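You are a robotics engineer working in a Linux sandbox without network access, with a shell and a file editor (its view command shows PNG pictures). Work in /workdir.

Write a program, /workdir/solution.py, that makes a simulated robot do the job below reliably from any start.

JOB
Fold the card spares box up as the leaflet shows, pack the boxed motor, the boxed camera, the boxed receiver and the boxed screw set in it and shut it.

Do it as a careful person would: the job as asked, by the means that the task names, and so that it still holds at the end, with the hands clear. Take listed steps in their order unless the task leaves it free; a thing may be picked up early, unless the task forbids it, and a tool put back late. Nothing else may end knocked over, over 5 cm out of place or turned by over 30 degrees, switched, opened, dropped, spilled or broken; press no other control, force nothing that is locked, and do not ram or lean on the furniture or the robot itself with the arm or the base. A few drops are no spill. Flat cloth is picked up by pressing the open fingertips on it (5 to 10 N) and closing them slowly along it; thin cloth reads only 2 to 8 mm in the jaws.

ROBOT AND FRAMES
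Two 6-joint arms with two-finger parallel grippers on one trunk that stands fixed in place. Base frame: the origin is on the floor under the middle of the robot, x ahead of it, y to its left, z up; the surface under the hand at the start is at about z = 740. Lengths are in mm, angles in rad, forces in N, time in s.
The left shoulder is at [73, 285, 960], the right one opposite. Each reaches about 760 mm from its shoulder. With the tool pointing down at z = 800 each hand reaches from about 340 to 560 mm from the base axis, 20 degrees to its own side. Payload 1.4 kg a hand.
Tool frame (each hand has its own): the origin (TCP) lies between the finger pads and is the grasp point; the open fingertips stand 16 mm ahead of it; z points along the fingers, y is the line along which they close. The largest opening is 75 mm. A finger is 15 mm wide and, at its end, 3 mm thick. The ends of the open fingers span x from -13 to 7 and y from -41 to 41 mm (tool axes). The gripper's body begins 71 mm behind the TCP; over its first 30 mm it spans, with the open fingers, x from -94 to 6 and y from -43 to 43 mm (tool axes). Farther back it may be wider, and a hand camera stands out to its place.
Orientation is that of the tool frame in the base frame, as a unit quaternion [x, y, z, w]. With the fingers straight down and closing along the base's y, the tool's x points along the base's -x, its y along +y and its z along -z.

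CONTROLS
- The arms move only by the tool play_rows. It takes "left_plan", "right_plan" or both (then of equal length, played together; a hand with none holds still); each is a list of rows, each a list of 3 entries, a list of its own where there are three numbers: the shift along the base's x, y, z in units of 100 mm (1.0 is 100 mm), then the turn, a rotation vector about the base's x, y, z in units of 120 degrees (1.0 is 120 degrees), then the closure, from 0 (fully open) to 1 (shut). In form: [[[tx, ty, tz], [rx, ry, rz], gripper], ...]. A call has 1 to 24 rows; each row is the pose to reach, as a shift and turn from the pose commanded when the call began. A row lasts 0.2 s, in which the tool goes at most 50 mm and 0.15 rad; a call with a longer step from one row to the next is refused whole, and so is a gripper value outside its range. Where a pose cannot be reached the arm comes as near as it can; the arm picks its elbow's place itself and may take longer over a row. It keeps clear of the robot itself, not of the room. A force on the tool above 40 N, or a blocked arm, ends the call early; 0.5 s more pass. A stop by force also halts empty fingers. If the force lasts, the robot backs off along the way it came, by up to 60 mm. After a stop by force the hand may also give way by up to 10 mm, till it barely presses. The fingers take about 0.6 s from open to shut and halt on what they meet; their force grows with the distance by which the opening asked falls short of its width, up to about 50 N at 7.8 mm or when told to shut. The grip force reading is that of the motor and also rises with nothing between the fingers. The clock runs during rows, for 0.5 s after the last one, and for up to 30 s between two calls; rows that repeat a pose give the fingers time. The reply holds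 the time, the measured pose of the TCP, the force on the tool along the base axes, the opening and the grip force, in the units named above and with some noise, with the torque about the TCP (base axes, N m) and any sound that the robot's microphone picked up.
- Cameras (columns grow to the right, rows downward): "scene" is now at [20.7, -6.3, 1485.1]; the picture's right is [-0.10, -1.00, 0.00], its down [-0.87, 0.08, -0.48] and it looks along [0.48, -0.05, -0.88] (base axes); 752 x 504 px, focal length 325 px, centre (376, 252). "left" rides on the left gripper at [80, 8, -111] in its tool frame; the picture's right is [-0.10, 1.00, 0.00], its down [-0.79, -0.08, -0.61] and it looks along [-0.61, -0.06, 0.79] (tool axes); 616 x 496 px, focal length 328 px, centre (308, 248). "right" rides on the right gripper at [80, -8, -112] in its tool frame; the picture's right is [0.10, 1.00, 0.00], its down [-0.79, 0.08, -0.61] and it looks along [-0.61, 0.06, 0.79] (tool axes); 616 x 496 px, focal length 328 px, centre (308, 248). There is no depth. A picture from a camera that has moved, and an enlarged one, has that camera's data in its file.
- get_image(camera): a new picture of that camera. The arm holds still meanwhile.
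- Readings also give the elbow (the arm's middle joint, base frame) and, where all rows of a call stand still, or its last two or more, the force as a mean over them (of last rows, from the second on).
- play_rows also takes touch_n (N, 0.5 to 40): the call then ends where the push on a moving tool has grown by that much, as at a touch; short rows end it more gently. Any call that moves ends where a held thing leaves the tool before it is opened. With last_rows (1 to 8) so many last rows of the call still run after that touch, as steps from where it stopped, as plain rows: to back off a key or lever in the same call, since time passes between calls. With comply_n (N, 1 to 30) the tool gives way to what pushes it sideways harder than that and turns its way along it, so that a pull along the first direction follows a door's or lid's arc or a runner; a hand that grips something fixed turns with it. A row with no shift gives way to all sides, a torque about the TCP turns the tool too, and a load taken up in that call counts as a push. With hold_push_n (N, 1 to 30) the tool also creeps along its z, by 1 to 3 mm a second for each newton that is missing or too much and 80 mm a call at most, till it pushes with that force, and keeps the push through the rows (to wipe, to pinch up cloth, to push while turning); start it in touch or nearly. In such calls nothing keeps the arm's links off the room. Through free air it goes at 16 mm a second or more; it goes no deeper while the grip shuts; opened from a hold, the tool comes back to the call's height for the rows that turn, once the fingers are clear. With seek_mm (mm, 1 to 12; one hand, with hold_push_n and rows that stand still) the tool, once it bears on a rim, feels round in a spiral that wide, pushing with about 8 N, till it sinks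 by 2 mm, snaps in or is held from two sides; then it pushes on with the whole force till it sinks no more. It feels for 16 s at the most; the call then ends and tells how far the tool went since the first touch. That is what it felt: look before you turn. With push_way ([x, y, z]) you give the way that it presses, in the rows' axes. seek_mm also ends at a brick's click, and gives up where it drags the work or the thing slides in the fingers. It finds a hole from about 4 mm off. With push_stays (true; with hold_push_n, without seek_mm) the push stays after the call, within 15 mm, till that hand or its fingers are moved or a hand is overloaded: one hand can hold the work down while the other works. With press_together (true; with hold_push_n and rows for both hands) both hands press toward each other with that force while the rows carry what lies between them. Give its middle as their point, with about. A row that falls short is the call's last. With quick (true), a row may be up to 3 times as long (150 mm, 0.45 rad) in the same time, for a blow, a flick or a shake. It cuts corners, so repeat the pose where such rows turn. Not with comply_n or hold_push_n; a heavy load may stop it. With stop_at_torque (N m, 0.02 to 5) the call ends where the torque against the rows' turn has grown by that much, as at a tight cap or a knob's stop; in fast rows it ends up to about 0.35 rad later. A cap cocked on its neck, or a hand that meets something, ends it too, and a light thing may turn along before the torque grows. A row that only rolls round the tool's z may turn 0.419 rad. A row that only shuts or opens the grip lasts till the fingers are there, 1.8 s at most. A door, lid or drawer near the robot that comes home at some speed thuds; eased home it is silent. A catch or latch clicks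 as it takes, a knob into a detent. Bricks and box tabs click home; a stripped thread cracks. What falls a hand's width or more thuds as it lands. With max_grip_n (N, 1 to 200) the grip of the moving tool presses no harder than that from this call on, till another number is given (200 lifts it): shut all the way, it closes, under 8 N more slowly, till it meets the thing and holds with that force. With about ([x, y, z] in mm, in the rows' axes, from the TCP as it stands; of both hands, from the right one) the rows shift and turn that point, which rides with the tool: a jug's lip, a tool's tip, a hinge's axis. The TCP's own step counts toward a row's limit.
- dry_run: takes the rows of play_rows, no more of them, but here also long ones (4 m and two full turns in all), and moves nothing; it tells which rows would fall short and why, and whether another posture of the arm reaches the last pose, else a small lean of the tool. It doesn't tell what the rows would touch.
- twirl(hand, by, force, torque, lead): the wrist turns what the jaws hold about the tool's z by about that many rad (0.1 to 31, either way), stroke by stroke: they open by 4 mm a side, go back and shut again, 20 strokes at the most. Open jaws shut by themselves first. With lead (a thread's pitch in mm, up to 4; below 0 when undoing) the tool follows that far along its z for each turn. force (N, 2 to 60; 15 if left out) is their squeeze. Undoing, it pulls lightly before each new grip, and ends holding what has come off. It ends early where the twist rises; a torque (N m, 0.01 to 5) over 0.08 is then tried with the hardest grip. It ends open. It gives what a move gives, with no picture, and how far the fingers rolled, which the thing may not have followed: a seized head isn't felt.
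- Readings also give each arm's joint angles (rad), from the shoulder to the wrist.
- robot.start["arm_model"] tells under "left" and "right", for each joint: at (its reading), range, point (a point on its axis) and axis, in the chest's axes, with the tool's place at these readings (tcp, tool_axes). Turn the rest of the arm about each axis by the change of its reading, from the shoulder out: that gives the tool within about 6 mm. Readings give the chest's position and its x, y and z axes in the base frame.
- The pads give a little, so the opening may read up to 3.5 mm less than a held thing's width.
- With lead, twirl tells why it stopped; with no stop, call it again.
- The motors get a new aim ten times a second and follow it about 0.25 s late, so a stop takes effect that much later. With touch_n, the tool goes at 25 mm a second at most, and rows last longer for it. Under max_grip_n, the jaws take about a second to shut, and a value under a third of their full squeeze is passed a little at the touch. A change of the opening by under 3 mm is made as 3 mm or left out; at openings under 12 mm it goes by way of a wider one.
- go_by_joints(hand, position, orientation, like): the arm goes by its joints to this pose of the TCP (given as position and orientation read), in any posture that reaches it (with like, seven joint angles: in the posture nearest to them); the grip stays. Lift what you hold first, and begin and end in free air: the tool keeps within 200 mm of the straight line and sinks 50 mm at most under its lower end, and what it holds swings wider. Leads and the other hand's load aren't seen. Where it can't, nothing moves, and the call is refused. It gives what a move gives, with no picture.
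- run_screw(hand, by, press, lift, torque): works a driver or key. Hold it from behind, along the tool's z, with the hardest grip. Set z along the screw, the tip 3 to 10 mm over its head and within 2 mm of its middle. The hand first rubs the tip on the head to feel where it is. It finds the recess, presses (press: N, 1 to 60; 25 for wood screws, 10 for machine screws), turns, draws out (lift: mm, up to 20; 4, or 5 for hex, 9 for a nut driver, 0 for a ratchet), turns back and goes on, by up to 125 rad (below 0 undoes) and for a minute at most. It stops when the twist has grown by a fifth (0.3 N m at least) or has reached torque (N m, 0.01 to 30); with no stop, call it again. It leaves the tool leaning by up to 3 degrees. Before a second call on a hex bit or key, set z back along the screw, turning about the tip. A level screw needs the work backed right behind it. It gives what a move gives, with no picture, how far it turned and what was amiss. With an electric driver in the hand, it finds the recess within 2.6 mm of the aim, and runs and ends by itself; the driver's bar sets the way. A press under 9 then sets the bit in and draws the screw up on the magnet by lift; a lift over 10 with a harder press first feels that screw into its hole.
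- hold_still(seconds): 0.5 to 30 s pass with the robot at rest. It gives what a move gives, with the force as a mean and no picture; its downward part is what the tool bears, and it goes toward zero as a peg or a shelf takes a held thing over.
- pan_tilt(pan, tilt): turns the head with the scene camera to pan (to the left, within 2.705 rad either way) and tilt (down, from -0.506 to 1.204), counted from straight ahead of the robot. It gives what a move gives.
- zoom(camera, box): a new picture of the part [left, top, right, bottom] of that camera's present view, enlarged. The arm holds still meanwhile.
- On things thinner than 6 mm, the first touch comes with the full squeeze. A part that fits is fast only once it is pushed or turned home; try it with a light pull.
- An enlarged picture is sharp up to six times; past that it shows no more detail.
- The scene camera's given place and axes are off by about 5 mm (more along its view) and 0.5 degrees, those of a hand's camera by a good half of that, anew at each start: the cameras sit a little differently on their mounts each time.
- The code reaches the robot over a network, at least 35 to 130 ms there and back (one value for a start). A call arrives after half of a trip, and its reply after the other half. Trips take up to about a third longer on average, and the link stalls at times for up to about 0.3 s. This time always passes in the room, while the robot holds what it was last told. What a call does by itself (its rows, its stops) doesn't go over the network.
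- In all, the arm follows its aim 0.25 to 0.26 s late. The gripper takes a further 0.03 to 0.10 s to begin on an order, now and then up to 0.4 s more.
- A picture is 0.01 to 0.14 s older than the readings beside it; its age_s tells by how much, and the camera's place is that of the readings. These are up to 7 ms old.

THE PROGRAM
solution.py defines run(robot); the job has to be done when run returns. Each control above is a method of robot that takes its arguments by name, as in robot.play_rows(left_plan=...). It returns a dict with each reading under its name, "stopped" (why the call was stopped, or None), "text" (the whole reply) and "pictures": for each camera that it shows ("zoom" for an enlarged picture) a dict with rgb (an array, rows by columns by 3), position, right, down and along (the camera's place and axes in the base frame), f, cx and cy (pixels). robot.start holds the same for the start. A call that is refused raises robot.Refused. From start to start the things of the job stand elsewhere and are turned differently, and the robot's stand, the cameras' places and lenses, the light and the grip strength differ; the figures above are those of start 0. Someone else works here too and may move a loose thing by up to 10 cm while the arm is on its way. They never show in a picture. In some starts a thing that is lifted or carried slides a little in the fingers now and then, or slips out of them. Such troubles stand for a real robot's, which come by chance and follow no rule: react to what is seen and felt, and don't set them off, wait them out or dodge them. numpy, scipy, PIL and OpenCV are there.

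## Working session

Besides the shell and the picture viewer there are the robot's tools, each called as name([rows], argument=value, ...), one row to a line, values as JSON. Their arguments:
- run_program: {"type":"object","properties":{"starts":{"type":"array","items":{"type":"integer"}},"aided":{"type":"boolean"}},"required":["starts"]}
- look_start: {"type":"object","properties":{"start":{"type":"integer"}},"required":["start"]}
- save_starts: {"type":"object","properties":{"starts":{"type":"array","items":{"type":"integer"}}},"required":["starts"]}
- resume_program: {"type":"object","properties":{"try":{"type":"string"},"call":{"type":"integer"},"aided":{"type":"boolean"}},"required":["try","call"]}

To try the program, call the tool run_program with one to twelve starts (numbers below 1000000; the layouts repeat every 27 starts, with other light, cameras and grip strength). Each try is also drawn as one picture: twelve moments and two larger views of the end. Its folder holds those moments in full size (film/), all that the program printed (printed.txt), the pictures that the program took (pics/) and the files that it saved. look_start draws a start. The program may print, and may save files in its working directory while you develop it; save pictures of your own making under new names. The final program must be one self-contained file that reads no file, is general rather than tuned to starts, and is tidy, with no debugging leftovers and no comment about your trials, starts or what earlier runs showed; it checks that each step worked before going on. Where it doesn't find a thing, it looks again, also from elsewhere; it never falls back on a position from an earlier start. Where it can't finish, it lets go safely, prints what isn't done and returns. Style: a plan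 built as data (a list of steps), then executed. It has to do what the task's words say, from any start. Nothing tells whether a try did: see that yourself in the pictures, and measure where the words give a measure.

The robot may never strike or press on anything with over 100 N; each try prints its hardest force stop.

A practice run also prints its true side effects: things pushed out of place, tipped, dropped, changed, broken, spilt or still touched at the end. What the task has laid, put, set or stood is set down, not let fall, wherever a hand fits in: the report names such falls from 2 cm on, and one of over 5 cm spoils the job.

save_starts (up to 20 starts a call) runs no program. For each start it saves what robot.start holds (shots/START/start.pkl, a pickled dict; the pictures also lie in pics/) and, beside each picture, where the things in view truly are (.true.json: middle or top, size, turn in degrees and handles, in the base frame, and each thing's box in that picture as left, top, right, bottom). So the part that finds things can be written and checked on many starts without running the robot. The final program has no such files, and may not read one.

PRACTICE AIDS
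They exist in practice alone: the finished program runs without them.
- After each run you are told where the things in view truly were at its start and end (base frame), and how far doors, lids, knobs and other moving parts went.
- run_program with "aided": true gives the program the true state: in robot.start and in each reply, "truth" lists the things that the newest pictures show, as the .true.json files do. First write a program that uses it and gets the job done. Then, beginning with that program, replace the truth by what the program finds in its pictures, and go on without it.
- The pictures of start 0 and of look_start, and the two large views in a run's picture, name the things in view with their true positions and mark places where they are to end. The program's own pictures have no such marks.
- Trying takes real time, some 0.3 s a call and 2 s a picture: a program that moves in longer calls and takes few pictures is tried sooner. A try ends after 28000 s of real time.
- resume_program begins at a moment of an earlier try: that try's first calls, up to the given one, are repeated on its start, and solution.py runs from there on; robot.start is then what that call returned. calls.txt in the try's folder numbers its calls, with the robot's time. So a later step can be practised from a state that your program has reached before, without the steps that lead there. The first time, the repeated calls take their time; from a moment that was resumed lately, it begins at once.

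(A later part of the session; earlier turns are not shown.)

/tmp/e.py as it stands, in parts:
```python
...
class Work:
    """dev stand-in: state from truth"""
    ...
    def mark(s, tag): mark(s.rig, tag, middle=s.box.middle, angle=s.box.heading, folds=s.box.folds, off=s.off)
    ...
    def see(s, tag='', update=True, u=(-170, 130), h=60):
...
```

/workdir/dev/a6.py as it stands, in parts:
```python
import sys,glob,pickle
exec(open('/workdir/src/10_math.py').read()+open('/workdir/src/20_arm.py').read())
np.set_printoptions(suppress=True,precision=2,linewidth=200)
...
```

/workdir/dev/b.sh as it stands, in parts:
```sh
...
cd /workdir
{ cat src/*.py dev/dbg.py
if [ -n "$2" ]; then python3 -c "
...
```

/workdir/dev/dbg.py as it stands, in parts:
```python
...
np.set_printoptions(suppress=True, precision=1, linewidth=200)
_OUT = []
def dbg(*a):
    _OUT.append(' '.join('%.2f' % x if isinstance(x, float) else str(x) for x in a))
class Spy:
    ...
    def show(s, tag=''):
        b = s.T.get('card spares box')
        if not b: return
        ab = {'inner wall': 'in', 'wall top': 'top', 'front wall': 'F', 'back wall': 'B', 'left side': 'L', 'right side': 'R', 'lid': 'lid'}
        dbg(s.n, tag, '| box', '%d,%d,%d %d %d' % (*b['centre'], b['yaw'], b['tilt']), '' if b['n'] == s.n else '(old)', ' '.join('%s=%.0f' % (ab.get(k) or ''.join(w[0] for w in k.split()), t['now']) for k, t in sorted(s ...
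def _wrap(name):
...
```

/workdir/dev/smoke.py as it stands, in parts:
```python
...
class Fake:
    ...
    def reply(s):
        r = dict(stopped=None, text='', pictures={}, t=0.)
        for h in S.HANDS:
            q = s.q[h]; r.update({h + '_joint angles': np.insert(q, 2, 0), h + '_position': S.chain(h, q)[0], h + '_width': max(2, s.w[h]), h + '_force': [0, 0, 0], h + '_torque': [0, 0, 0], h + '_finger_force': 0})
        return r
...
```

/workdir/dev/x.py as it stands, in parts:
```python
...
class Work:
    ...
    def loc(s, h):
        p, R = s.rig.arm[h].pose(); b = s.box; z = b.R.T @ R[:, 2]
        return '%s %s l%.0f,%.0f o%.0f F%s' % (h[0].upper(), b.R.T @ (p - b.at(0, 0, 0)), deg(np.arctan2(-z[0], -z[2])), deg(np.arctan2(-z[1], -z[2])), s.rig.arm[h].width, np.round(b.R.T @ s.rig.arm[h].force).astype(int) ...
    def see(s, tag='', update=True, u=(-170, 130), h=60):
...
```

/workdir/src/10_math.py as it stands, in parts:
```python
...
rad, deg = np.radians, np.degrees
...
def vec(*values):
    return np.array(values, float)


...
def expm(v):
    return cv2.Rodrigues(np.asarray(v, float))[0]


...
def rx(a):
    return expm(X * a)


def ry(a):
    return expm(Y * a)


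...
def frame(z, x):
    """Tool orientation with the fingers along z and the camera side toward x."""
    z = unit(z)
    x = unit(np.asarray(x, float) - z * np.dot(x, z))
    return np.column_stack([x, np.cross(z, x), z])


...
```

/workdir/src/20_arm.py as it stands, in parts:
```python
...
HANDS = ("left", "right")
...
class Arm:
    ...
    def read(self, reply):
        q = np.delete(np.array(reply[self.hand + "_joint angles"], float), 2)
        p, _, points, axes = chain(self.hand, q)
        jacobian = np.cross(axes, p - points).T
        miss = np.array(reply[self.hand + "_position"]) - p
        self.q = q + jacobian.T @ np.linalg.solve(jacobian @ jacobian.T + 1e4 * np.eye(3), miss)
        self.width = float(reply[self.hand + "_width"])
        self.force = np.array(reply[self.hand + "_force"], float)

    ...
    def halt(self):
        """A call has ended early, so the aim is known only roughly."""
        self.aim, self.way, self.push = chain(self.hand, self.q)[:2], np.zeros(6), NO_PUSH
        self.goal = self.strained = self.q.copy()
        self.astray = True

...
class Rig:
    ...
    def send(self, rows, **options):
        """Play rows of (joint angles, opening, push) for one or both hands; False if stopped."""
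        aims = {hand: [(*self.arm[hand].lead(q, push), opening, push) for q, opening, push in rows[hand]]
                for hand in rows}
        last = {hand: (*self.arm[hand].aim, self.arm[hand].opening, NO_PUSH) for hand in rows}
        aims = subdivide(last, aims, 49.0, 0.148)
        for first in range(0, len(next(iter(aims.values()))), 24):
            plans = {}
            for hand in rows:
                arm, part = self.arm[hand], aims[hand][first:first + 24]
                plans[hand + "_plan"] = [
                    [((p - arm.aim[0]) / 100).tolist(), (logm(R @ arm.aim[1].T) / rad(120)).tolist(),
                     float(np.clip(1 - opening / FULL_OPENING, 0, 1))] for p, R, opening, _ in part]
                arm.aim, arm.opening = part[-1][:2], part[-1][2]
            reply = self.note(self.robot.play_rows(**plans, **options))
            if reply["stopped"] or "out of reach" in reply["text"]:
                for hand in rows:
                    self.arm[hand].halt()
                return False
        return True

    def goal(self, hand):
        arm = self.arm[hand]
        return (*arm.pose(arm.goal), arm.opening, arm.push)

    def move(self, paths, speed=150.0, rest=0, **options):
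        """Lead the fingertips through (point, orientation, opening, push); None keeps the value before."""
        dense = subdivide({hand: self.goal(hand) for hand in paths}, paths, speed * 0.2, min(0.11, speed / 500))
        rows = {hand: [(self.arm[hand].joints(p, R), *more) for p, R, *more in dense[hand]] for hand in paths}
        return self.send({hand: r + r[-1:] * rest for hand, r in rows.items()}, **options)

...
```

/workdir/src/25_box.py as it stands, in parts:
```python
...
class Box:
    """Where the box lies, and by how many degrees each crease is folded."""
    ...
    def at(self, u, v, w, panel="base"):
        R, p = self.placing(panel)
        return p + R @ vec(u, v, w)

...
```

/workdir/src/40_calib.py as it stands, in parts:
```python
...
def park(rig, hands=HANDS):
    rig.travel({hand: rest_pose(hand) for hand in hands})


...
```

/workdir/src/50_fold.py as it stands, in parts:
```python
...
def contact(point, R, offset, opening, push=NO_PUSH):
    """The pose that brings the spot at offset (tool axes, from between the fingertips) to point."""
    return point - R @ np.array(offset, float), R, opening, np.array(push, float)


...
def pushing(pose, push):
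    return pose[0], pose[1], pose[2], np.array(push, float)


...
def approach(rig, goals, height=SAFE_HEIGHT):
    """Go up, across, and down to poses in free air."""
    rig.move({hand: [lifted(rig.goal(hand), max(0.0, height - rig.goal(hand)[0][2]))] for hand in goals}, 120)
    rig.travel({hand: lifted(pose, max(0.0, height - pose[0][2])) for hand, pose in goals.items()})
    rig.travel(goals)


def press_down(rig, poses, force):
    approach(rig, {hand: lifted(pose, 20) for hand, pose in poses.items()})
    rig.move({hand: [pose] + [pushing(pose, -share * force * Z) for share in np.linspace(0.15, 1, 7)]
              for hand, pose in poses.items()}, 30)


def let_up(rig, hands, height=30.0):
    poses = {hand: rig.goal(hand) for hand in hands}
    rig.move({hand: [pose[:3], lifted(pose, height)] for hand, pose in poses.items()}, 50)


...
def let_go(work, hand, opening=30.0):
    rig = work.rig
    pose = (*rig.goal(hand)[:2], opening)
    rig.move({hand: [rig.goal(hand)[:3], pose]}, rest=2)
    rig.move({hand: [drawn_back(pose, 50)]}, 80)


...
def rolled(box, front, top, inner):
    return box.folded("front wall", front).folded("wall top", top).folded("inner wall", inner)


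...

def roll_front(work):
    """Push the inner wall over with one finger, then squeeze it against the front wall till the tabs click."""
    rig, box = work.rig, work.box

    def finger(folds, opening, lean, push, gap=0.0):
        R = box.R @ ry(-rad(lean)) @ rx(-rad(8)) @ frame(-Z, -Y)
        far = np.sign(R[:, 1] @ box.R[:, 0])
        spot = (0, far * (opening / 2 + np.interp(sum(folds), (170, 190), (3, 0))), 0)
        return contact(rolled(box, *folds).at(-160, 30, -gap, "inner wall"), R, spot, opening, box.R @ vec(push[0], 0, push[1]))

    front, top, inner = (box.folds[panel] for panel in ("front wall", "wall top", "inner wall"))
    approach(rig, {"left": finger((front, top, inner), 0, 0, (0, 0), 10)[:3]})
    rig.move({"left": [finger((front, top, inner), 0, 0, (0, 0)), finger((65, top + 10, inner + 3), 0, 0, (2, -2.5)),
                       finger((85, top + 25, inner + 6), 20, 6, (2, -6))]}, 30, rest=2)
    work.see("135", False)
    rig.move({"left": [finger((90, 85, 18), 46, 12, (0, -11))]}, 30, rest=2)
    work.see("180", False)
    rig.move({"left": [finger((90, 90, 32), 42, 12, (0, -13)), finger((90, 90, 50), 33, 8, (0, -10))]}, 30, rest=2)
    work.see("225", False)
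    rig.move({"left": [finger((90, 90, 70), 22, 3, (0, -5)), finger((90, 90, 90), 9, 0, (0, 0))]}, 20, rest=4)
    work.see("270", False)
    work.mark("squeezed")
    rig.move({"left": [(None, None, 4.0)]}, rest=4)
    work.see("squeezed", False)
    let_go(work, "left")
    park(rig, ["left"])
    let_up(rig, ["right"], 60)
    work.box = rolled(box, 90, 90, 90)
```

View /workdir/pics/m.png

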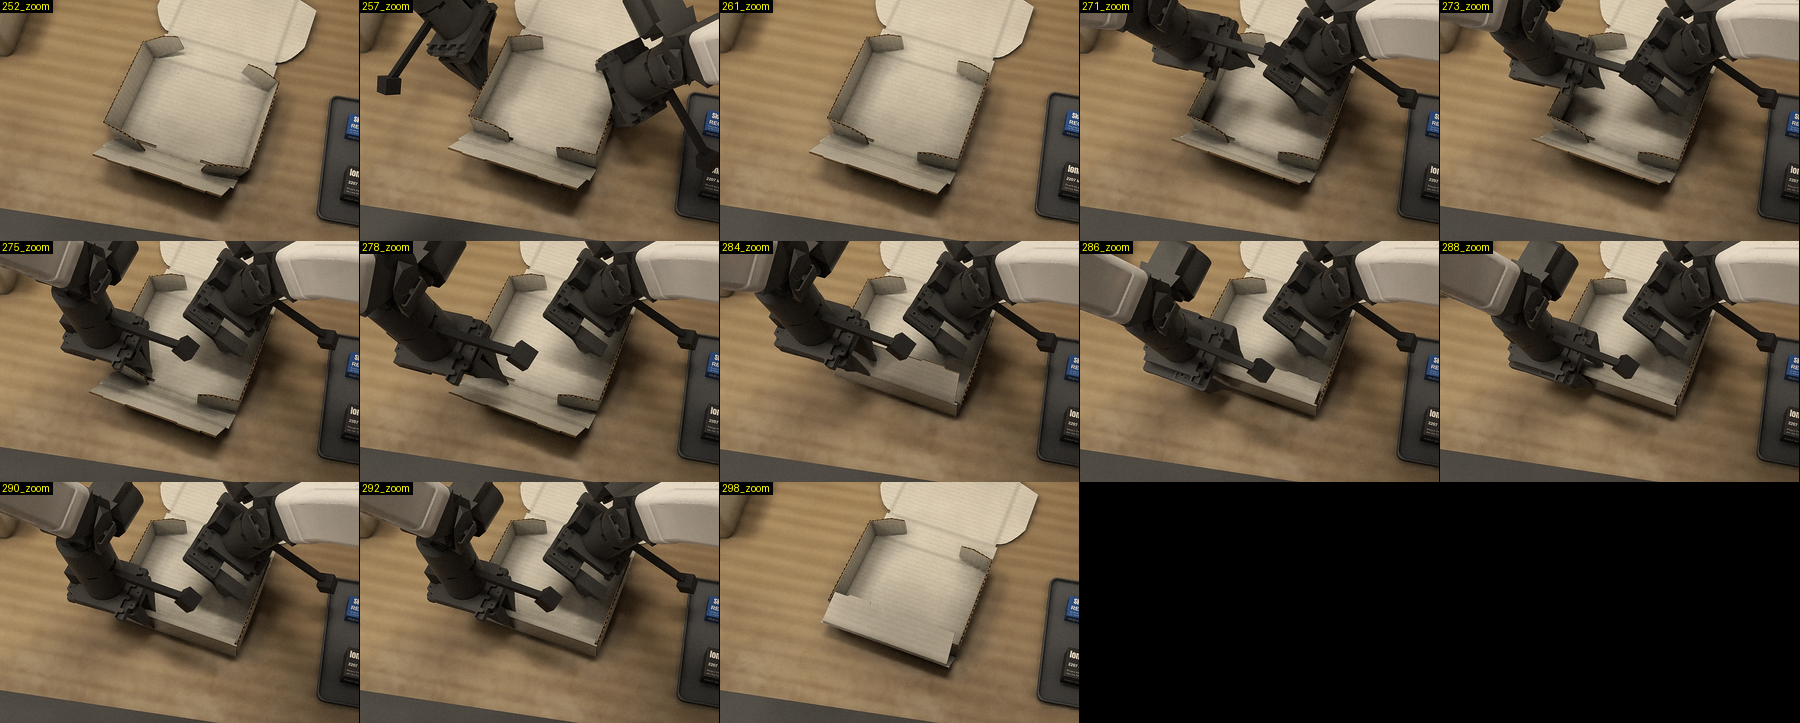

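```bash
cd /workdir
cat > dev/e4.py <<'E'
def experiment(rig, st):
    w = Work(rig, st); box = w.box = Box(w.box.middle + vec(3, 1), rad(-11.5), w.box.folds)
    p, R = rig.goal('left')[:2]
    rig.move({'left': [(p + 10 * Z, R, 16.0)]}, 20, rest=3); w.see('loose', False)
    rig.move({'left': [(p + 12 * Z, R, 11.0)]}, 20, rest=3); w.see('light', False)
    rig.move({'left': [(p, R, 11.0, -8 * Z), (p - 3 * Z, R, 11.0, -16 * Z)]}, 20, rest=3); w.see('slid', False)
    rig.move({'left': [(p, R, 11.0)]}, 20, rest=3); w.see('eased', False)
    let_up(rig, ['right'], 60)
    spot = box.at(-72, -55, 49)
    pose = contact(spot, box.R @ rx(rad(15)) @ frame(-Z, -X), (0, 0, 0), 0.0)
    press_down(rig, {'right': pose}, 12); w.see('p12', False)
    rig.move({'right': [pushing(pose, -17 * Z), pushing(pose, -22 * Z)]}, 20, rest=3); w.see('p22', False)
    rig.move({'left': [(p, R, 7.0)]}, 20, rest=3); w.see('sq', False)
    rig.move({'left': [(p, R, 24.0)]}, 20, rest=3); w.see('open', False)
    let_up(rig, HANDS, 70); park(rig); w.see('end'); w.mark('locked')
E
dev/go dev/e4.py 034 squeezed 2>&1
```

```text
resume 034_start1 241
table right -21 call 241 experiment 
hands -1 call 252 approach<press_down<experiment 
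hands aim -9 call 252 approach<press_down<experiment 
hands -12 call 253 press_down<experiment 
hands aim -6 call 253 press_down<experiment 
hands -10 call 255 experiment 
hands -11 call 261 let_up<experiment 
hands aim -13 call 261 let_up<experiment 
hands 25 call 262 park<experiment 
smoke ok 264 calls 116 rows
```

```bash
cd /workdir; python3 - <<'E'
p='dev/e4.py'; s=open(p).read()
s=s.replace("box.at(-72, -55, 49)","box.at(-72, -78, 49)").replace("box.R @ rx(rad(15)) @ frame(-Z, -X), (0, 0, 0), 0.0)","box.R @ rx(rad(42)) @ frame(-Z, -Y), (6, 0, 0), 0.0)")
s=s.replace("let_up(rig, ['right'], 60)","let_up(rig, ['right'], 60); rig.move({'right': [(rig.goal('right')[0] - 70 * box.R[:, 1], None, 0.0)]})")
open(p,'w').write(s)
E
dev/go dev/e4.py 034 squeezed 2>&1
```

```text
resume 034_start1 241
table right -21 call 241 experiment 
hands 16 call 253 approach<press_down<experiment 
hands aim 21 call 252 approach<press_down<experiment 
hands 17 call 254 press_down<experiment 
hands aim 20 call 254 press_down<experiment 
hands 18 call 256 experiment 
hands 18 call 262 let_up<experiment 
hands aim 8 call 262 let_up<experiment 
smoke ok 265 calls 113 rows
```

```bash
cd /workdir; python3 - <<'E'
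p='dev/e4.py'; s=open(p).read()
s=s.replace("p, R = rig.goal('left')[:2]","p, R = rig.goal('left')[:2]; R = expm(-box.R[:, 0] * rad(6)) @ R; p = p + 4 * box.R[:, 1]")
s=s.replace("rx(rad(42))","rx(rad(47))").replace("let_up(rig, HANDS, 70); park(rig)","let_up(rig, ['left'], 70); park(rig, ['left']); let_up(rig, ['right'], 70); park(rig)")
open(p,'w').write(s)
E
dev/go dev/e4.py 034 squeezed 2>&1
```

```text
resume 034_start1 241
table right -21 call 241 experiment 
smoke ok 267 calls 137 rows
```

resume_program(try="034_start1", call=241, aided=true)

```text
start 1: the program ran to its end; ended at 559 s after 26 calls; force stops 0; side effects: spares box front is still touched; spares box inner is still touched; picture: runs/035_start1/film.png
truly, at the start (base frame, mm): card spares box middle [364.0, 94.0, 741.0], turned -83.0 degrees; boxed motor middle [292.0, -143.0, 759.0], turned -96.0 degrees; card spares box inside top [366.0, 94.0, 743.0], turned -83.0 degrees; boxed camera middle [289.0, -233.0, 758.0], turned -88.0 degrees; boxed receiver middle [384.0, -148.0, 754.0], turned -96.0 degrees; boxed screw set middle [381.0, -238.0, 755.0], turned -88.0 degrees; card spares box right front ear middle [277.0, -36.0, 741.0], turned to -0.0 degrees (shut 90.0, open 0.0); card spares box front wall middle [266.0, 82.0, 741.0], turned to -0.0 degrees (shut 90.0, open 0.0); card spares box wall top middle [240.0, 79.0, 741.0], turned to -0.0 degrees (shut 90.0, open 0.0); card spares box inner wall middle [215.0, 76.0, 741.0], turned to 0.0 degrees (shut 90.0, open 0.0); card spares box right side middle [378.0, -24.0, 741.0], turned to 0.0 degrees (shut 90.0, open 0.0); card spares box left front ear middle [249.0, 200.0, 741.0], turned to -0.0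 degrees (shut 90.0, open 0.0); order tray middle [337.0, -191.0, 745.0], turned -92.0 degrees; card spares box left side middle [350.0, 212.0, 741.0], turned to 0.0 degrees (shut 90.0, open 0.0); card spares box right back ear middle [476.0, -12.0, 741.0], turned to 0.0 degrees (shut 90.0, open 0.0); card spares box back wall middle [463.0, 106.0, 741.0], turned to -0.0 degrees (shut 90.0, open 0.0)
truly, at the end (base frame, mm): card spares box middle [298.0, 240.0, 973.0], turned -176.0 degrees; boxed motor middle [292.0, -143.0, 759.0], turned -96.0 degrees; card spares box inside top [297.0, 238.0, 974.0], turned -176.0 degrees; boxed camera middle [289.0, -233.0, 758.0], turned -88.0 degrees; boxed receiver middle [384.0, -148.0, 754.0], turned -96.0 degrees; boxed screw set middle [381.0, -238.0, 755.0], turned -88.0 degrees; card spares box left front ear middle [340.0, 318.0, 1025.0], turned to 89.6 degrees (shut 90.0, open 0.0); card spares box inner wall middle [283.0, 311.0, 987.0], turned to 110.3 degrees (shut 90.0, open 0.0); card spares box front wall middle [285.0, 318.0, 984.0], turned to 90.0 degrees (shut 90.0, open 0.0); card spares box wall top middle [271.0, 316.0, 1004.0], turned to 69.8 degrees (shut 90.0, open 0.0); card spares box left side middle [364.0, 247.0, 1048.0], turned to 88.3 degrees (shut 90.0, open 0.0); card spares box right front ear middle [228.0, 311.0, 945.0], turned to 89.6 degrees (shut 90.0, open 0.0); card spares box right side middle [206.0, 236.0, 935.0], turned to 88.3 degrees (shut 90.0, open 0.0); card spares box left back ear middle [345.0, 161.0, 1043.0], turned to 63.3 degrees (shut 90.0, open 0.0); card spares box back wall middle [299.0, 141.0, 981.0], turned to -2.7 degrees (shut 90.0, open 0.0); card spares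 box right back ear middle [226.0, 159.0, 957.0], turned to 78.5 degrees (shut 90.0, open 0.0)
truly, parts that move: card spares box right front ear turns from 90 (shut) to 0 (open) degrees: -0 at the start, -0 to 92.9 on the way, 89.6 at the end; card spares box front wall turns from 90 (shut) to 0 (open) degrees: -0 at the start, -0 to 90.8 on the way, 90 at the end; card spares box wall top turns from 90 (shut) to 0 (open) degrees: -0 at the start, -0 to 84.9 on the way, 69.8 at the end; card spares box inner wall turns from 90 (shut) to 0 (open) degrees: 0 at the start, -0.7 to 110.3 on the way, 110.3 at the end; card spares box right side turns from 90 (shut) to 0 (open) degrees: 0 at the start, 0 to 92 on the way, 88.3 at the end; card spares box left front ear turns from 90 (shut) to 0 (open) degrees: -0 at the start, -0 to 92.6 on the way, 89.6 at the end; card spares box left side turns from 90 (shut) to 0 (open) degrees: 0 at the start, 0 to 91.5 on the way, 88.3 at the end; card spares box right back ear turns from 90 (shut) to 0 (open) degrees: 0 at the start, 0 to 78.9 on the way, 78.5 at the end
```

```bash
cd /workdir; dev/o
```

```text
== 035_start1
243 loose | box 383,113,741 -102 0  F=90 in=108 lbe=63 lfe=90 L=89 rbe=79 rfe=90 R=89 top=70 | L [-75.2  31.8  24.5] l-0,14 o14 F[-1 -1  0] R [ 39.5 -50.1   1.4] l-2,-28 o75 F[ 0 -1 23]
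  # 244 stopped in row 3 (left hand): the held thing left the tool; the commanded pose is now the measured one
245 light | box 383,113,741 -102 0  F=89 in=100 lbe=63 lfe=90 L=89 rbe=79 rfe=90 R=89 top=69 | L [-75.7  31.5  24.7] l0,14 o15 F[ 0 -1  1] R [ 44.3 -44.3   7.7] l-3,-30 o75 F[ 0 -1  5]
247 slid | box 384,114,741 -102 0  B=1 F=90 in=107 lbe=63 lfe=90 L=88 rbe=79 rfe=90 R=89 top=69 | L [-76.9  33.2  10.4] l0,14 o11 F[ 0 -2 20] R [ 44.7 -44.    8.4] l-3,-30 o75 F[2 1 1]
  # 248 stopped in row 7 (left hand): the held thing left the tool; the commanded pose is now the measured one
249 eased | box 384,114,742 -102 0  B=1 F=90 in=107 lbe=63 lfe=90 L=88 rbe=79 rfe=90 R=89 top=70 | L [-76.1  33.2  11.6] l0,14 o11 F[ 0  1 -2] R [ 45.2 -44.    8.9] l-3,-30 o75 F[ 0 -1  4]
256 p12 | box 384,114,742 -102 0  B=1 F=90 in=107 lbe=63 lfe=90 L=88 rbe=79 rfe=90 R=89 top=70 | L [-76.   33.2  11.6] l0,14 o11 F[-1  0  1] R [-45.8 -48.1  73.8] l-7,-51 o0 F[ 2  3 -1]
258 p22 | box 384,114,742 -102 0  B=1 F=90 in=107 lbe=63 lfe=90 L=88 rbe=79 rfe=90 R=88 top=70 | L [-76.   33.1  11.6] l0,14 o11 F[ 0 -1  0] R [ -70.9 -106.9   45.5] l-2,-38 o0 F[ 2  3 -1]
260 sq | box 383,114,743 -102 1  B=2 F=90 in=110 lbe=63 lfe=90 L=88 rbe=79 rfe=90 R=88 top=71 | L [-78.4  32.9  12.9] l1,14 o9 F[ 3  1 -2] R [ -71.  -107.    45.4] l-2,-38 o0 F[ 2  2 -2]
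262 open | box 378,115,742 -101 0  B=2 F=88 in=94 lbe=63 lfe=89 L=88 rbe=79 rfe=89 R=88 top=66 | L [-77.3  32.1  14.5] l0,14 o24 F[2 0 0] R [ -71.  -107.2   45.4] l-2,-38 o0 F[ 1  3 -1]
  # 265 stopped in row 13 (right hand): the arm was blocked; the commanded pose is now the measured one
267 end | box 298,240,973 -176 36  B=-3 F=90 in=110 lbe=63 lfe=90 L=88 rbe=78 rfe=90 R=88 top=70 | 
MARK locked call 267
```

```bash
cd /workdir
python3 - <<'E'
p='src/20_arm.py'; s=open(p).read()
s=s.replace('''                for hand in rows:
                    self.arm[hand].halt()''','''                for hand in HANDS if reply["stopped"] else rows:
                    self.arm[hand].halt()''')
open(p,'w').write(s)
p='dev/x.py'; s=open(p).read()
s=s.replace("""l%.0f,%.0f o%.0f F%s' % (""","""l%.0f,%.0f o%.1f g%.0f F%s' % (""").replace("s.rig.arm[h].width, np.round","s.rig.arm[h].width, s.rig.arm[h].__dict__.get('grip', 0), np.round")
open(p,'w').write(s)
p='src/20_arm.py'; s=open(p).read()
s=s.replace('''        self.width = float(reply[self.hand + "_width"])''','''        self.width, self.grip = float(reply[self.hand + "_width"]), float(reply[self.hand + "_finger_force"])''')
open(p,'w').write(s)
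p='dev/dbg.py'; s=open(p).read()
s=s.replace("if 'now' in t and t['n'] == s.n and abs(t['now']) > .5))","if 'now' in t and t['n'] == s.n and abs(t['now']) > .5 and (not ONLY or any(o in k for o in ONLY))))").replace("_OUT = []","_OUT = []; ONLY = []").replace("'%s=%.0f' % (ab","('%s=%.1f' if ONLY else '%s=%.0f') % (ab")
open(p,'w').write(s)
E
cat > dev/e4.py <<'E'
def experiment(rig, st):
    ONLY[:] = ['wall', 'left side']
    w = Work(rig, st); box = w.box = Box(w.box.middle + vec(1, 1), rad(-11.5), w.box.folds)
    p, R = rig.goal('left')[:2]
    rig.move({'left': [(p, R, 0.0)]}, 20, rest=5, max_grip_n=14); w.see('14', False)
    rig.move({'left': [(p, R, 0.0, -f * Z) for f in (6, 12, 16, 20, 24, 27)]}, 20, rest=3); w.see('slid', False)
    rig.move({'left': [(p, R, 0.0, -6 * Z)]}, 20, rest=3); w.see('eased', False)
    R = expm(-box.R[:, 0] * rad(6)) @ R; p = p + 4 * Z
    rig.move({'left': [(p, R, 0.0, -3 * Z)]}, 20, rest=3)
    let_up(rig, ['right'], 60); rig.move({'right': [(rig.goal('right')[0] - 70 * box.R[:, 1], None, 0.0)]})
    pose = contact(box.at(-72, -78, 49), box.R @ rx(rad(47)) @ frame(-Z, -Y), (6, 0, 0), 0.0)
    press_down(rig, {'right': pose}, 12); w.see('p12', False)
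    rig.move({'right': [pushing(pose, -17 * Z), pushing(pose, -22 * Z)]}, 20, rest=3); w.see('p22', False)
    rig.move({'left': [(p, R, 0.0, -8 * Z)]}, 20, rest=5, max_grip_n=8); w.see('8', False)
    rig.move({'left': [(p, R, 12.0), (p, R, 30.0), (p, R, 60.0)]}, 20, rest=3, max_grip_n=200); w.see('open', False)
    let_up(rig, ['left'], 70); park(rig, ['left']); w.see('one', False); let_up(rig, ['right'], 70); park(rig); w.see('end'); w.mark('locked')
E
dev/go dev/e4.py 034 squeezed 2>&1
```

```text
resume 034_start1 241
table right -21 call 241 experiment 
smoke ok 267 calls 149 rows
```

resume_program(try="034_start1", call=241, aided=true)

```text
start 1: the program ran to its end; ended at 560 s after 26 calls; force stops 0; side effects: none; picture: runs/036_start1/film.png
truly, at the start (base frame, mm): card spares box middle [364.0, 94.0, 741.0], turned -83.0 degrees; boxed motor middle [292.0, -143.0, 759.0], turned -96.0 degrees; card spares box inside top [366.0, 94.0, 743.0], turned -83.0 degrees; boxed camera middle [289.0, -233.0, 758.0], turned -88.0 degrees; boxed receiver middle [384.0, -148.0, 754.0], turned -96.0 degrees; boxed screw set middle [381.0, -238.0, 755.0], turned -88.0 degrees; card spares box right front ear middle [277.0, -36.0, 741.0], turned to -0.0 degrees (shut 90.0, open 0.0); card spares box front wall middle [266.0, 82.0, 741.0], turned to -0.0 degrees (shut 90.0, open 0.0); card spares box wall top middle [240.0, 79.0, 741.0], turned to -0.0 degrees (shut 90.0, open 0.0); card spares box inner wall middle [215.0, 76.0, 741.0], turned to 0.0 degrees (shut 90.0, open 0.0); card spares box right side middle [378.0, -24.0, 741.0], turned to 0.0 degrees (shut 90.0, open 0.0); card spares box left front ear middle [249.0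, 200.0, 741.0], turned to -0.0 degrees (shut 90.0, open 0.0); order tray middle [337.0, -191.0, 745.0], turned -92.0 degrees; card spares box left side middle [350.0, 212.0, 741.0], turned to 0.0 degrees (shut 90.0, open 0.0); card spares box right back ear middle [476.0, -12.0, 741.0], turned to 0.0 degrees (shut 90.0, open 0.0); card spares box back wall middle [463.0, 106.0, 741.0], turned to -0.0 degrees (shut 90.0, open 0.0)
truly, at the end (base frame, mm): card spares box middle [385.0, 115.0, 741.0], turned -101.0 degrees; boxed motor middle [292.0, -143.0, 759.0], turned -96.0 degrees; card spares box inside top [387.0, 114.0, 743.0], turned -101.0 degrees; boxed camera middle [289.0, -233.0, 758.0], turned -88.0 degrees; boxed receiver middle [384.0, -148.0, 754.0], turned -96.0 degrees; boxed screw set middle [381.0, -238.0, 755.0], turned -88.0 degrees; card spares box left side middle [404.0, 210.0, 764.0], turned to 86.9 degrees (shut 90.0, open 0.0); card spares box inner wall middle [305.0, 131.0, 790.0], turned to 65.2 degrees (shut 90.0, open 0.0); card spares box wall top middle [283.0, 135.0, 781.0], turned to 45.4 degrees (shut 90.0, open 0.0); order tray middle [337.0, -191.0, 745.0], turned -92.0 degrees; card spares box front wall middle [296.0, 132.0, 759.0], turned to 52.1 degrees (shut 90.0, open 0.0); card spares box left back ear middle [483.0, 172.0, 765.0], turned to 62.9 degrees (shut 90.0, open 0.0); landing pad middle [557.0, -363.0, 764.0], its own corners [[566.0, -369.0, 741.0], [483.0, -275.0, 750.0], [546.0, -312.0, 830.0], [661.0, -477.0, 741.0]], 19% lying open; card spares box right front ear middle [297.0, 62.0, 765.0], turned to 85.3 degrees (shut 90.0, open 0.0); card spares box back wall middle [482.0, 95.0, 742.0], turned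 to 1.5 degrees (shut 90.0, open 0.0); card spares box right side middle [366.0, 19.0, 764.0], turned to 87.4 degrees (shut 90.0, open 0.0)
truly, parts that move: card spares box right front ear turns from 90 (shut) to 0 (open) degrees: -0 at the start, -0 to 86.9 on the way, 85.3 at the end; card spares box front wall turns from 90 (shut) to 0 (open) degrees: -0 at the start, -0 to 90 on the way, 52.1 at the end; card spares box wall top turns from 90 (shut) to 0 (open) degrees: -0 at the start, -0 to 71 on the way, 45.4 at the end; card spares box inner wall turns from 90 (shut) to 0 (open) degrees: 0 at the start, 0 to 109.8 on the way, 65.2 at the end; card spares box right side turns from 90 (shut) to 0 (open) degrees: 0 at the start, 0 to 89.1 on the way, 87.4 at the end; card spares box left front ear turns from 90 (shut) to 0 (open) degrees: -0 at the start, -0 to -0 on the way, -0 at the end; card spares box left side turns from 90 (shut) to 0 (open) degrees: 0 at the start, 0 to 88.8 on the way, 86.9 at the end; card spares box right back ear turns from 90 (shut) to 0 (open) degrees: 0 at the start, 0 to 79.3 on the way, 78.9 at the end
```

```bash
cd /workdir; dev/o
```

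```text
== 036_start1
243 14 | box 383,113,741 -102 0  F=90.0 in=109.4 L=88.8 top=70.8 | L [-75.2  35.   11.9] l0,6 o8.7 g35 F[-4  1 -1] R [ 41.5 -49.7   1.4] l-2,-28 o74.6 g0 F[ 1 -2 22]
245 slid | box 383,113,741 -102 0  F=90.0 in=109.3 L=88.8 top=70.9 | L [-80.2  34.8   9.1] l1,6 o8.7 g36 F[-2 -1 30] R [ 41.7 -49.6   1.3] l-2,-28 o74.6 g0 F[ 0 -1 23]
247 eased | box 383,113,741 -102 0  F=90.0 in=109.2 L=88.8 top=71.0 | L [-75.6  34.7  11.9] l0,6 o8.7 g36 F[-4 -1  0] R [ 41.5 -49.7   1.3] l-2,-28 o74.6 g0 F[ 0 -1 24]
255 p12 | box 385,113,742 -102 0  B=1.1 F=90.0 in=109.7 L=88.8 top=70.5 | L [-73.2  34.8  12.8] l-0,12 o8.7 g36 F[-1  0 -1] R [-72.6 -72.   52.7] l-0,-47 o0.0 g45 F[-1 -2 15]
  # 256 stopped in row 7 (right hand): the arm was blocked; the commanded pose is now the measured one
257 p22 | box 385,113,742 -102 0  B=1.1 F=90.0 in=109.6 L=88.8 top=70.6 | L [-73.8  34.6  12.8] l0,12 o8.7 g36 F[-1 -1  1] R [-71.1 -71.7  51.8] l-1,-47 o0.0 g45 F[1 0 2]
259 8 | box 385,113,742 -102 0  B=1.1 F=90.0 in=109.6 L=88.8 top=70.5 | L [-74.4  34.2  12.5] l0,12 o8.7 g36 F[1 3 8] R [-71.1 -70.9  52.6] l-1,-47 o0.0 g45 F[1 0 2]
261 open | box 385,115,741 -101 0  B=1.4 F=61.4 in=68.5 L=87.5 top=49.5 | L [-71.5  28.3  20.6] l-0,14 o59.7 g0 F[-1  0 -2] R [-72.8 -69.4  53.6] l-0,-48 o0.0 g45 F[0 0 2]
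264 one | box 385,115,741 -101 0  B=1.5 F=61.0 in=68.8 L=87.7 top=49.5 | R [-72.8 -69.5  53.4] l-0,-48 o0.0 g45 F[0 0 3]
267 end | box 385,115,741 -101 0  B=1.5 F=52.1 in=65.2 L=86.9 top=45.4 | 
MARK locked call 267
```

```bash
cd /workdir
python3 - <<'E'
p='src/50_fold.py'; s=open(p).read()
a=s.index("def roll_front(work):")
s=s[:a]+'''def roll_front(work):
    """Push the inner wall over with one finger, then squeeze it against the front wall till the tabs click."""
    rig, box = work.rig, work.box

    def finger(folds, radius, opening, lean, push, gap=0.0):
        R = box.R @ ry(-rad(lean)) @ rx(-rad(5)) @ frame(-Z, -Y)
        far = np.sign(R[:, 1] @ box.R[:, 0])
        spot = (0, far * (opening / 2 + np.interp(sum(folds), (170, 190), (3, 0))), 0)
        point = rolled(box, *folds).at(-128.6 - radius, 15, -gap, "inner wall")
        return contact(point, R, spot, opening, box.R @ vec(push[0], 0, push[1]))

    front, top, inner = (box.folds[panel] for panel in ("front wall", "wall top", "inner wall"))
    approach(rig, {"left": finger((front, top, inner), 29, 0, 0, (0, 0), 10)[:3]})
    rig.move({"left": [finger((front, top, inner), 29, 0, 0, (0, 0)), finger((65, top + 10, inner + 3), 29, 0, 0, (2, -2.5)),
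                       finger((88, 50, 10), 29, 20, 6, (2, -6))]}, 30, rest=2)
    work.see("150", False)
    rig.move({"left": [finger((90, 80, 15), 28, 46, 14, (0, -8))]}, 30, rest=2)
    work.see("185", False)
    rig.move({"left": [finger((90, 88, 45), 27, 36, 18, (0, -6))]}, 30, rest=2)
    work.see("225", False)
    rig.move({"left": [finger((90, 90, 68), 29, 23, 11, (0, -9))]}, 20, rest=2)
    work.see("250", False)
    rig.move({"left": [finger((90, 90, 80), 31, 16, 5, (0, -14))]}, 20, rest=2)
    work.see("260", False)
    rig.move({"left": [finger((90, 90, 90), 34, 9, 0, (0, -20))]}, 20, rest=3)
    work.see("270", False)
    rig.move({"left": [finger((90, 90, 90), 34, 9, -8, (0, -20))[:2] + (3.0, -20 * Z)]}, 20, rest=3)
    work.see("squeezed", False)
    work.mark("squeezed")
    let_go(work, "left", 60)
    park(rig, ["left"])
    let_up(rig, ["right"], 60)
    work.box = rolled(box, 90, 90, 90)
'''
open(p,'w').write(s)
E
cat > dev/e4.py <<'E'
def experiment(rig, st):
    ONLY[:] = ['wall', 'left side']
    w = Work(rig, st); roll_front(w); park(rig); w.see('rolled'); w.mark('rolled')
E
dev/go dev/e4.py 034 bent 2>&1
```

```text
resume 034_start1 230
table right -21 call 230 approach<roll_front<experiment 
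table right -21 call 233 roll_front<experiment 
table right -21 call 247 let_go<roll_front<experiment 
table right -21 call 249 park<roll_front<experiment 
smoke ok 253 calls 120 rows
```

resume_program(try="034_start1", call=230, aided=true)

```text
start 1: the program ran to its end; ended at 538 s after 23 calls; force stops 1, the hardest at 54 N; side effects: none; picture: runs/037_start1/film.png
truly, at the start (base frame, mm): card spares box middle [364.0, 94.0, 741.0], turned -83.0 degrees; boxed motor middle [292.0, -143.0, 759.0], turned -96.0 degrees; card spares box inside top [366.0, 94.0, 743.0], turned -83.0 degrees; boxed camera middle [289.0, -233.0, 758.0], turned -88.0 degrees; boxed receiver middle [384.0, -148.0, 754.0], turned -96.0 degrees; boxed screw set middle [381.0, -238.0, 755.0], turned -88.0 degrees; card spares box right front ear middle [277.0, -36.0, 741.0], turned to -0.0 degrees (shut 90.0, open 0.0); card spares box front wall middle [266.0, 82.0, 741.0], turned to -0.0 degrees (shut 90.0, open 0.0); card spares box wall top middle [240.0, 79.0, 741.0], turned to -0.0 degrees (shut 90.0, open 0.0); card spares box inner wall middle [215.0, 76.0, 741.0], turned to 0.0 degrees (shut 90.0, open 0.0); card spares box right side middle [378.0, -24.0, 741.0], turned to 0.0 degrees (shut 90.0, open 0.0); card spares box left front ear middle [249.0, 200.0, 741.0], turned to -0.0 degrees (shut 90.0, open 0.0); order tray middle [337.0, -191.0, 745.0], turned -92.0 degrees; card spares box left side middle [350.0, 212.0, 741.0], turned to 0.0 degrees (shut 90.0, open 0.0); card spares box right back ear middle [476.0, -12.0, 741.0], turned to 0.0 degrees (shut 90.0, open 0.0); card spares box back wall middle [463.0, 106.0, 741.0],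 turned to -0.0 degrees (shut 90.0, open 0.0)
truly, at the end (base frame, mm): card spares box middle [393.0, 114.0, 741.0], turned -104.0 degrees; boxed motor middle [292.0, -143.0, 759.0], turned -96.0 degrees; card spares box inside top [394.0, 113.0, 743.0], turned -104.0 degrees; boxed camera middle [289.0, -233.0, 758.0], turned -88.0 degrees; boxed receiver middle [384.0, -148.0, 754.0], turned -96.0 degrees; boxed screw set middle [381.0, -238.0, 755.0], turned -88.0 degrees; card spares box left front ear middle [338.0, 198.0, 765.0], turned to 89.6 degrees (shut 90.0, open 0.0); card spares box wall top middle [321.0, 132.0, 787.0], turned to 74.3 degrees (shut 90.0, open 0.0); card spares box left side middle [416.0, 208.0, 764.0], turned to 88.5 degrees (shut 90.0, open 0.0); card spares box front wall middle [318.0, 132.0, 764.0], turned to 89.6 degrees (shut 90.0, open 0.0); card spares box inner wall middle [325.0, 131.0, 766.0], turned to 104.5 degrees (shut 90.0, open 0.0); order tray middle [337.0, -191.0, 745.0], turned -92.0 degrees; card spares box left back ear middle [493.0, 165.0, 764.0], turned to 62.9 degrees (shut 90.0, open 0.0); card spares box right front ear middle [305.0, 65.0, 765.0], turned to 89.6 degrees (shut 90.0, open 0.0); landing pad middle [557.0, -363.0, 764.0], its own corners [[566.0, -369.0, 741.0], [483.0, -275.0, 750.0], [546.0, -312.0, 830.0], [661.0, -477.0, 741.0]], 19% lying open; card spares box right side middle [369.0, 19.0, 764.0], turned to 88.5 degrees (shut 90.0, open 0.0)
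truly, parts that move: card spares box right front ear turns from 90 (shut) to 0 (open) degrees: -0 at the start, -0 to 104.4 on the way, 89.6 at the end; card spares box front wall turns from 90 (shut) to 0 (open) degrees: -0 at the start, -0 to 92.1 on the way, 89.6 at the end; card spares box wall top turns from 90 (shut) to 0 (open) degrees: -0 at the start, -0 to 83.4 on the way, 74.3 at the end; card spares box inner wall turns from 90 (shut) to 0 (open) degrees: 0 at the start, -0.7 to 104.8 on the way, 104.5 at the end; card spares box right side turns from 90 (shut) to 0 (open) degrees: 0 at the start, 0 to 92 on the way, 88.5 at the end; card spares box left front ear turns from 90 (shut) to 0 (open) degrees: -0 at the start, -0 to 105.6 on the way, 89.6 at the end; card spares box left side turns from 90 (shut) to 0 (open) degrees: 0 at the start, 0 to 91.5 on the way, 88.5 at the end; card spares box right back ear turns from 90 (shut) to 0 (open) degrees: 0 at the start, 0 to 95.2 on the way, 79.1 at the end
```

```bash
cd /workdir; dev/o
```

```text
== 037_start1
235 150 | box 383,113,741 -101 0  F=91.8 in=9.3 L=82.3 top=39.2 | L [-72.1  16.9  63.3] l-4,5 o19.4 g0 F[-6  0  7] R [ 41.8 -48.9   1.4] l-3,-28 o74.6 g0 F[ 0 -1 21]
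237 185 | box 383,113,741 -101 0  F=92.1 in=35.7 L=82.7 top=52.9 | L [-80.   16.2  46.1] l-11,6 o45.9 g0 F[-9  6 26] R [ 42.1 -49.    1.2] l-3,-28 o74.6 g0 F[ 1 -1 22]
  # 238 stopped in row 4 (left hand): the force on the tool passed its limit at 54 N (the readings are from after the stop); the commanded pose is now the measured one
239 225 | box 383,113,741 -101 0  F=91.4 in=31.0 L=83.4 top=56.7 | L [-73.2  16.1  47.2] l-16,6 o35.9 g0 F[-4  1  5] R [ 45.2 -46.6   6.2] l-3,-29 o74.6 g0 F[ 1 -1  5]
241 250 | box 383,113,741 -101 0  F=88.2 in=76.6 L=88.6 top=83.4 | L [-70.   18.4  11.1] l-9,4 o22.8 g2 F[-1  0  4] R [ 45.2 -46.2   7.3] l-3,-29 o74.6 g0 F[ 0 -1  3]
243 260 | box 383,113,741 -102 0  F=88.5 in=81.8 L=88.6 top=83.2 | L [-70.9  20.4   9.9] l-4,3 o18.5 g21 F[-3 -2 12] R [ 45.3 -46.    7.3] l-3,-29 o74.8 g0 F[1 1 1]
  # 244 stopped in row 6 (left hand): the held thing left the tool; the commanded pose is now the measured one
245 270 | box 385,113,741 -102 0  B=0.6 F=90.5 in=104.3 L=88.5 top=74.5 | L [-72.2  23.2   3.3] l1,2 o10.4 g11 F[-1  1  3] R [ 46.2 -45.9   7.5] l-3,-29 o74.8 g0 F[0 0 1]
247 squeezed | box 395,111,741 -103 0  B=1.4 F=90.6 in=104.8 L=88.6 top=75.5 | L [-63.3  25.4   3.7] l5,1 o9.5 g39 F[-8  0 15] R [ 46.3 -45.7   7.8] l-3,-29 o74.8 g0 F[ 0 -1  0]
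MARK squeezed call 247
253 rolled | box 393,114,741 -104 0  F=89.6 in=104.5 L=88.5 top=74.3 | 
MARK rolled call 253
```

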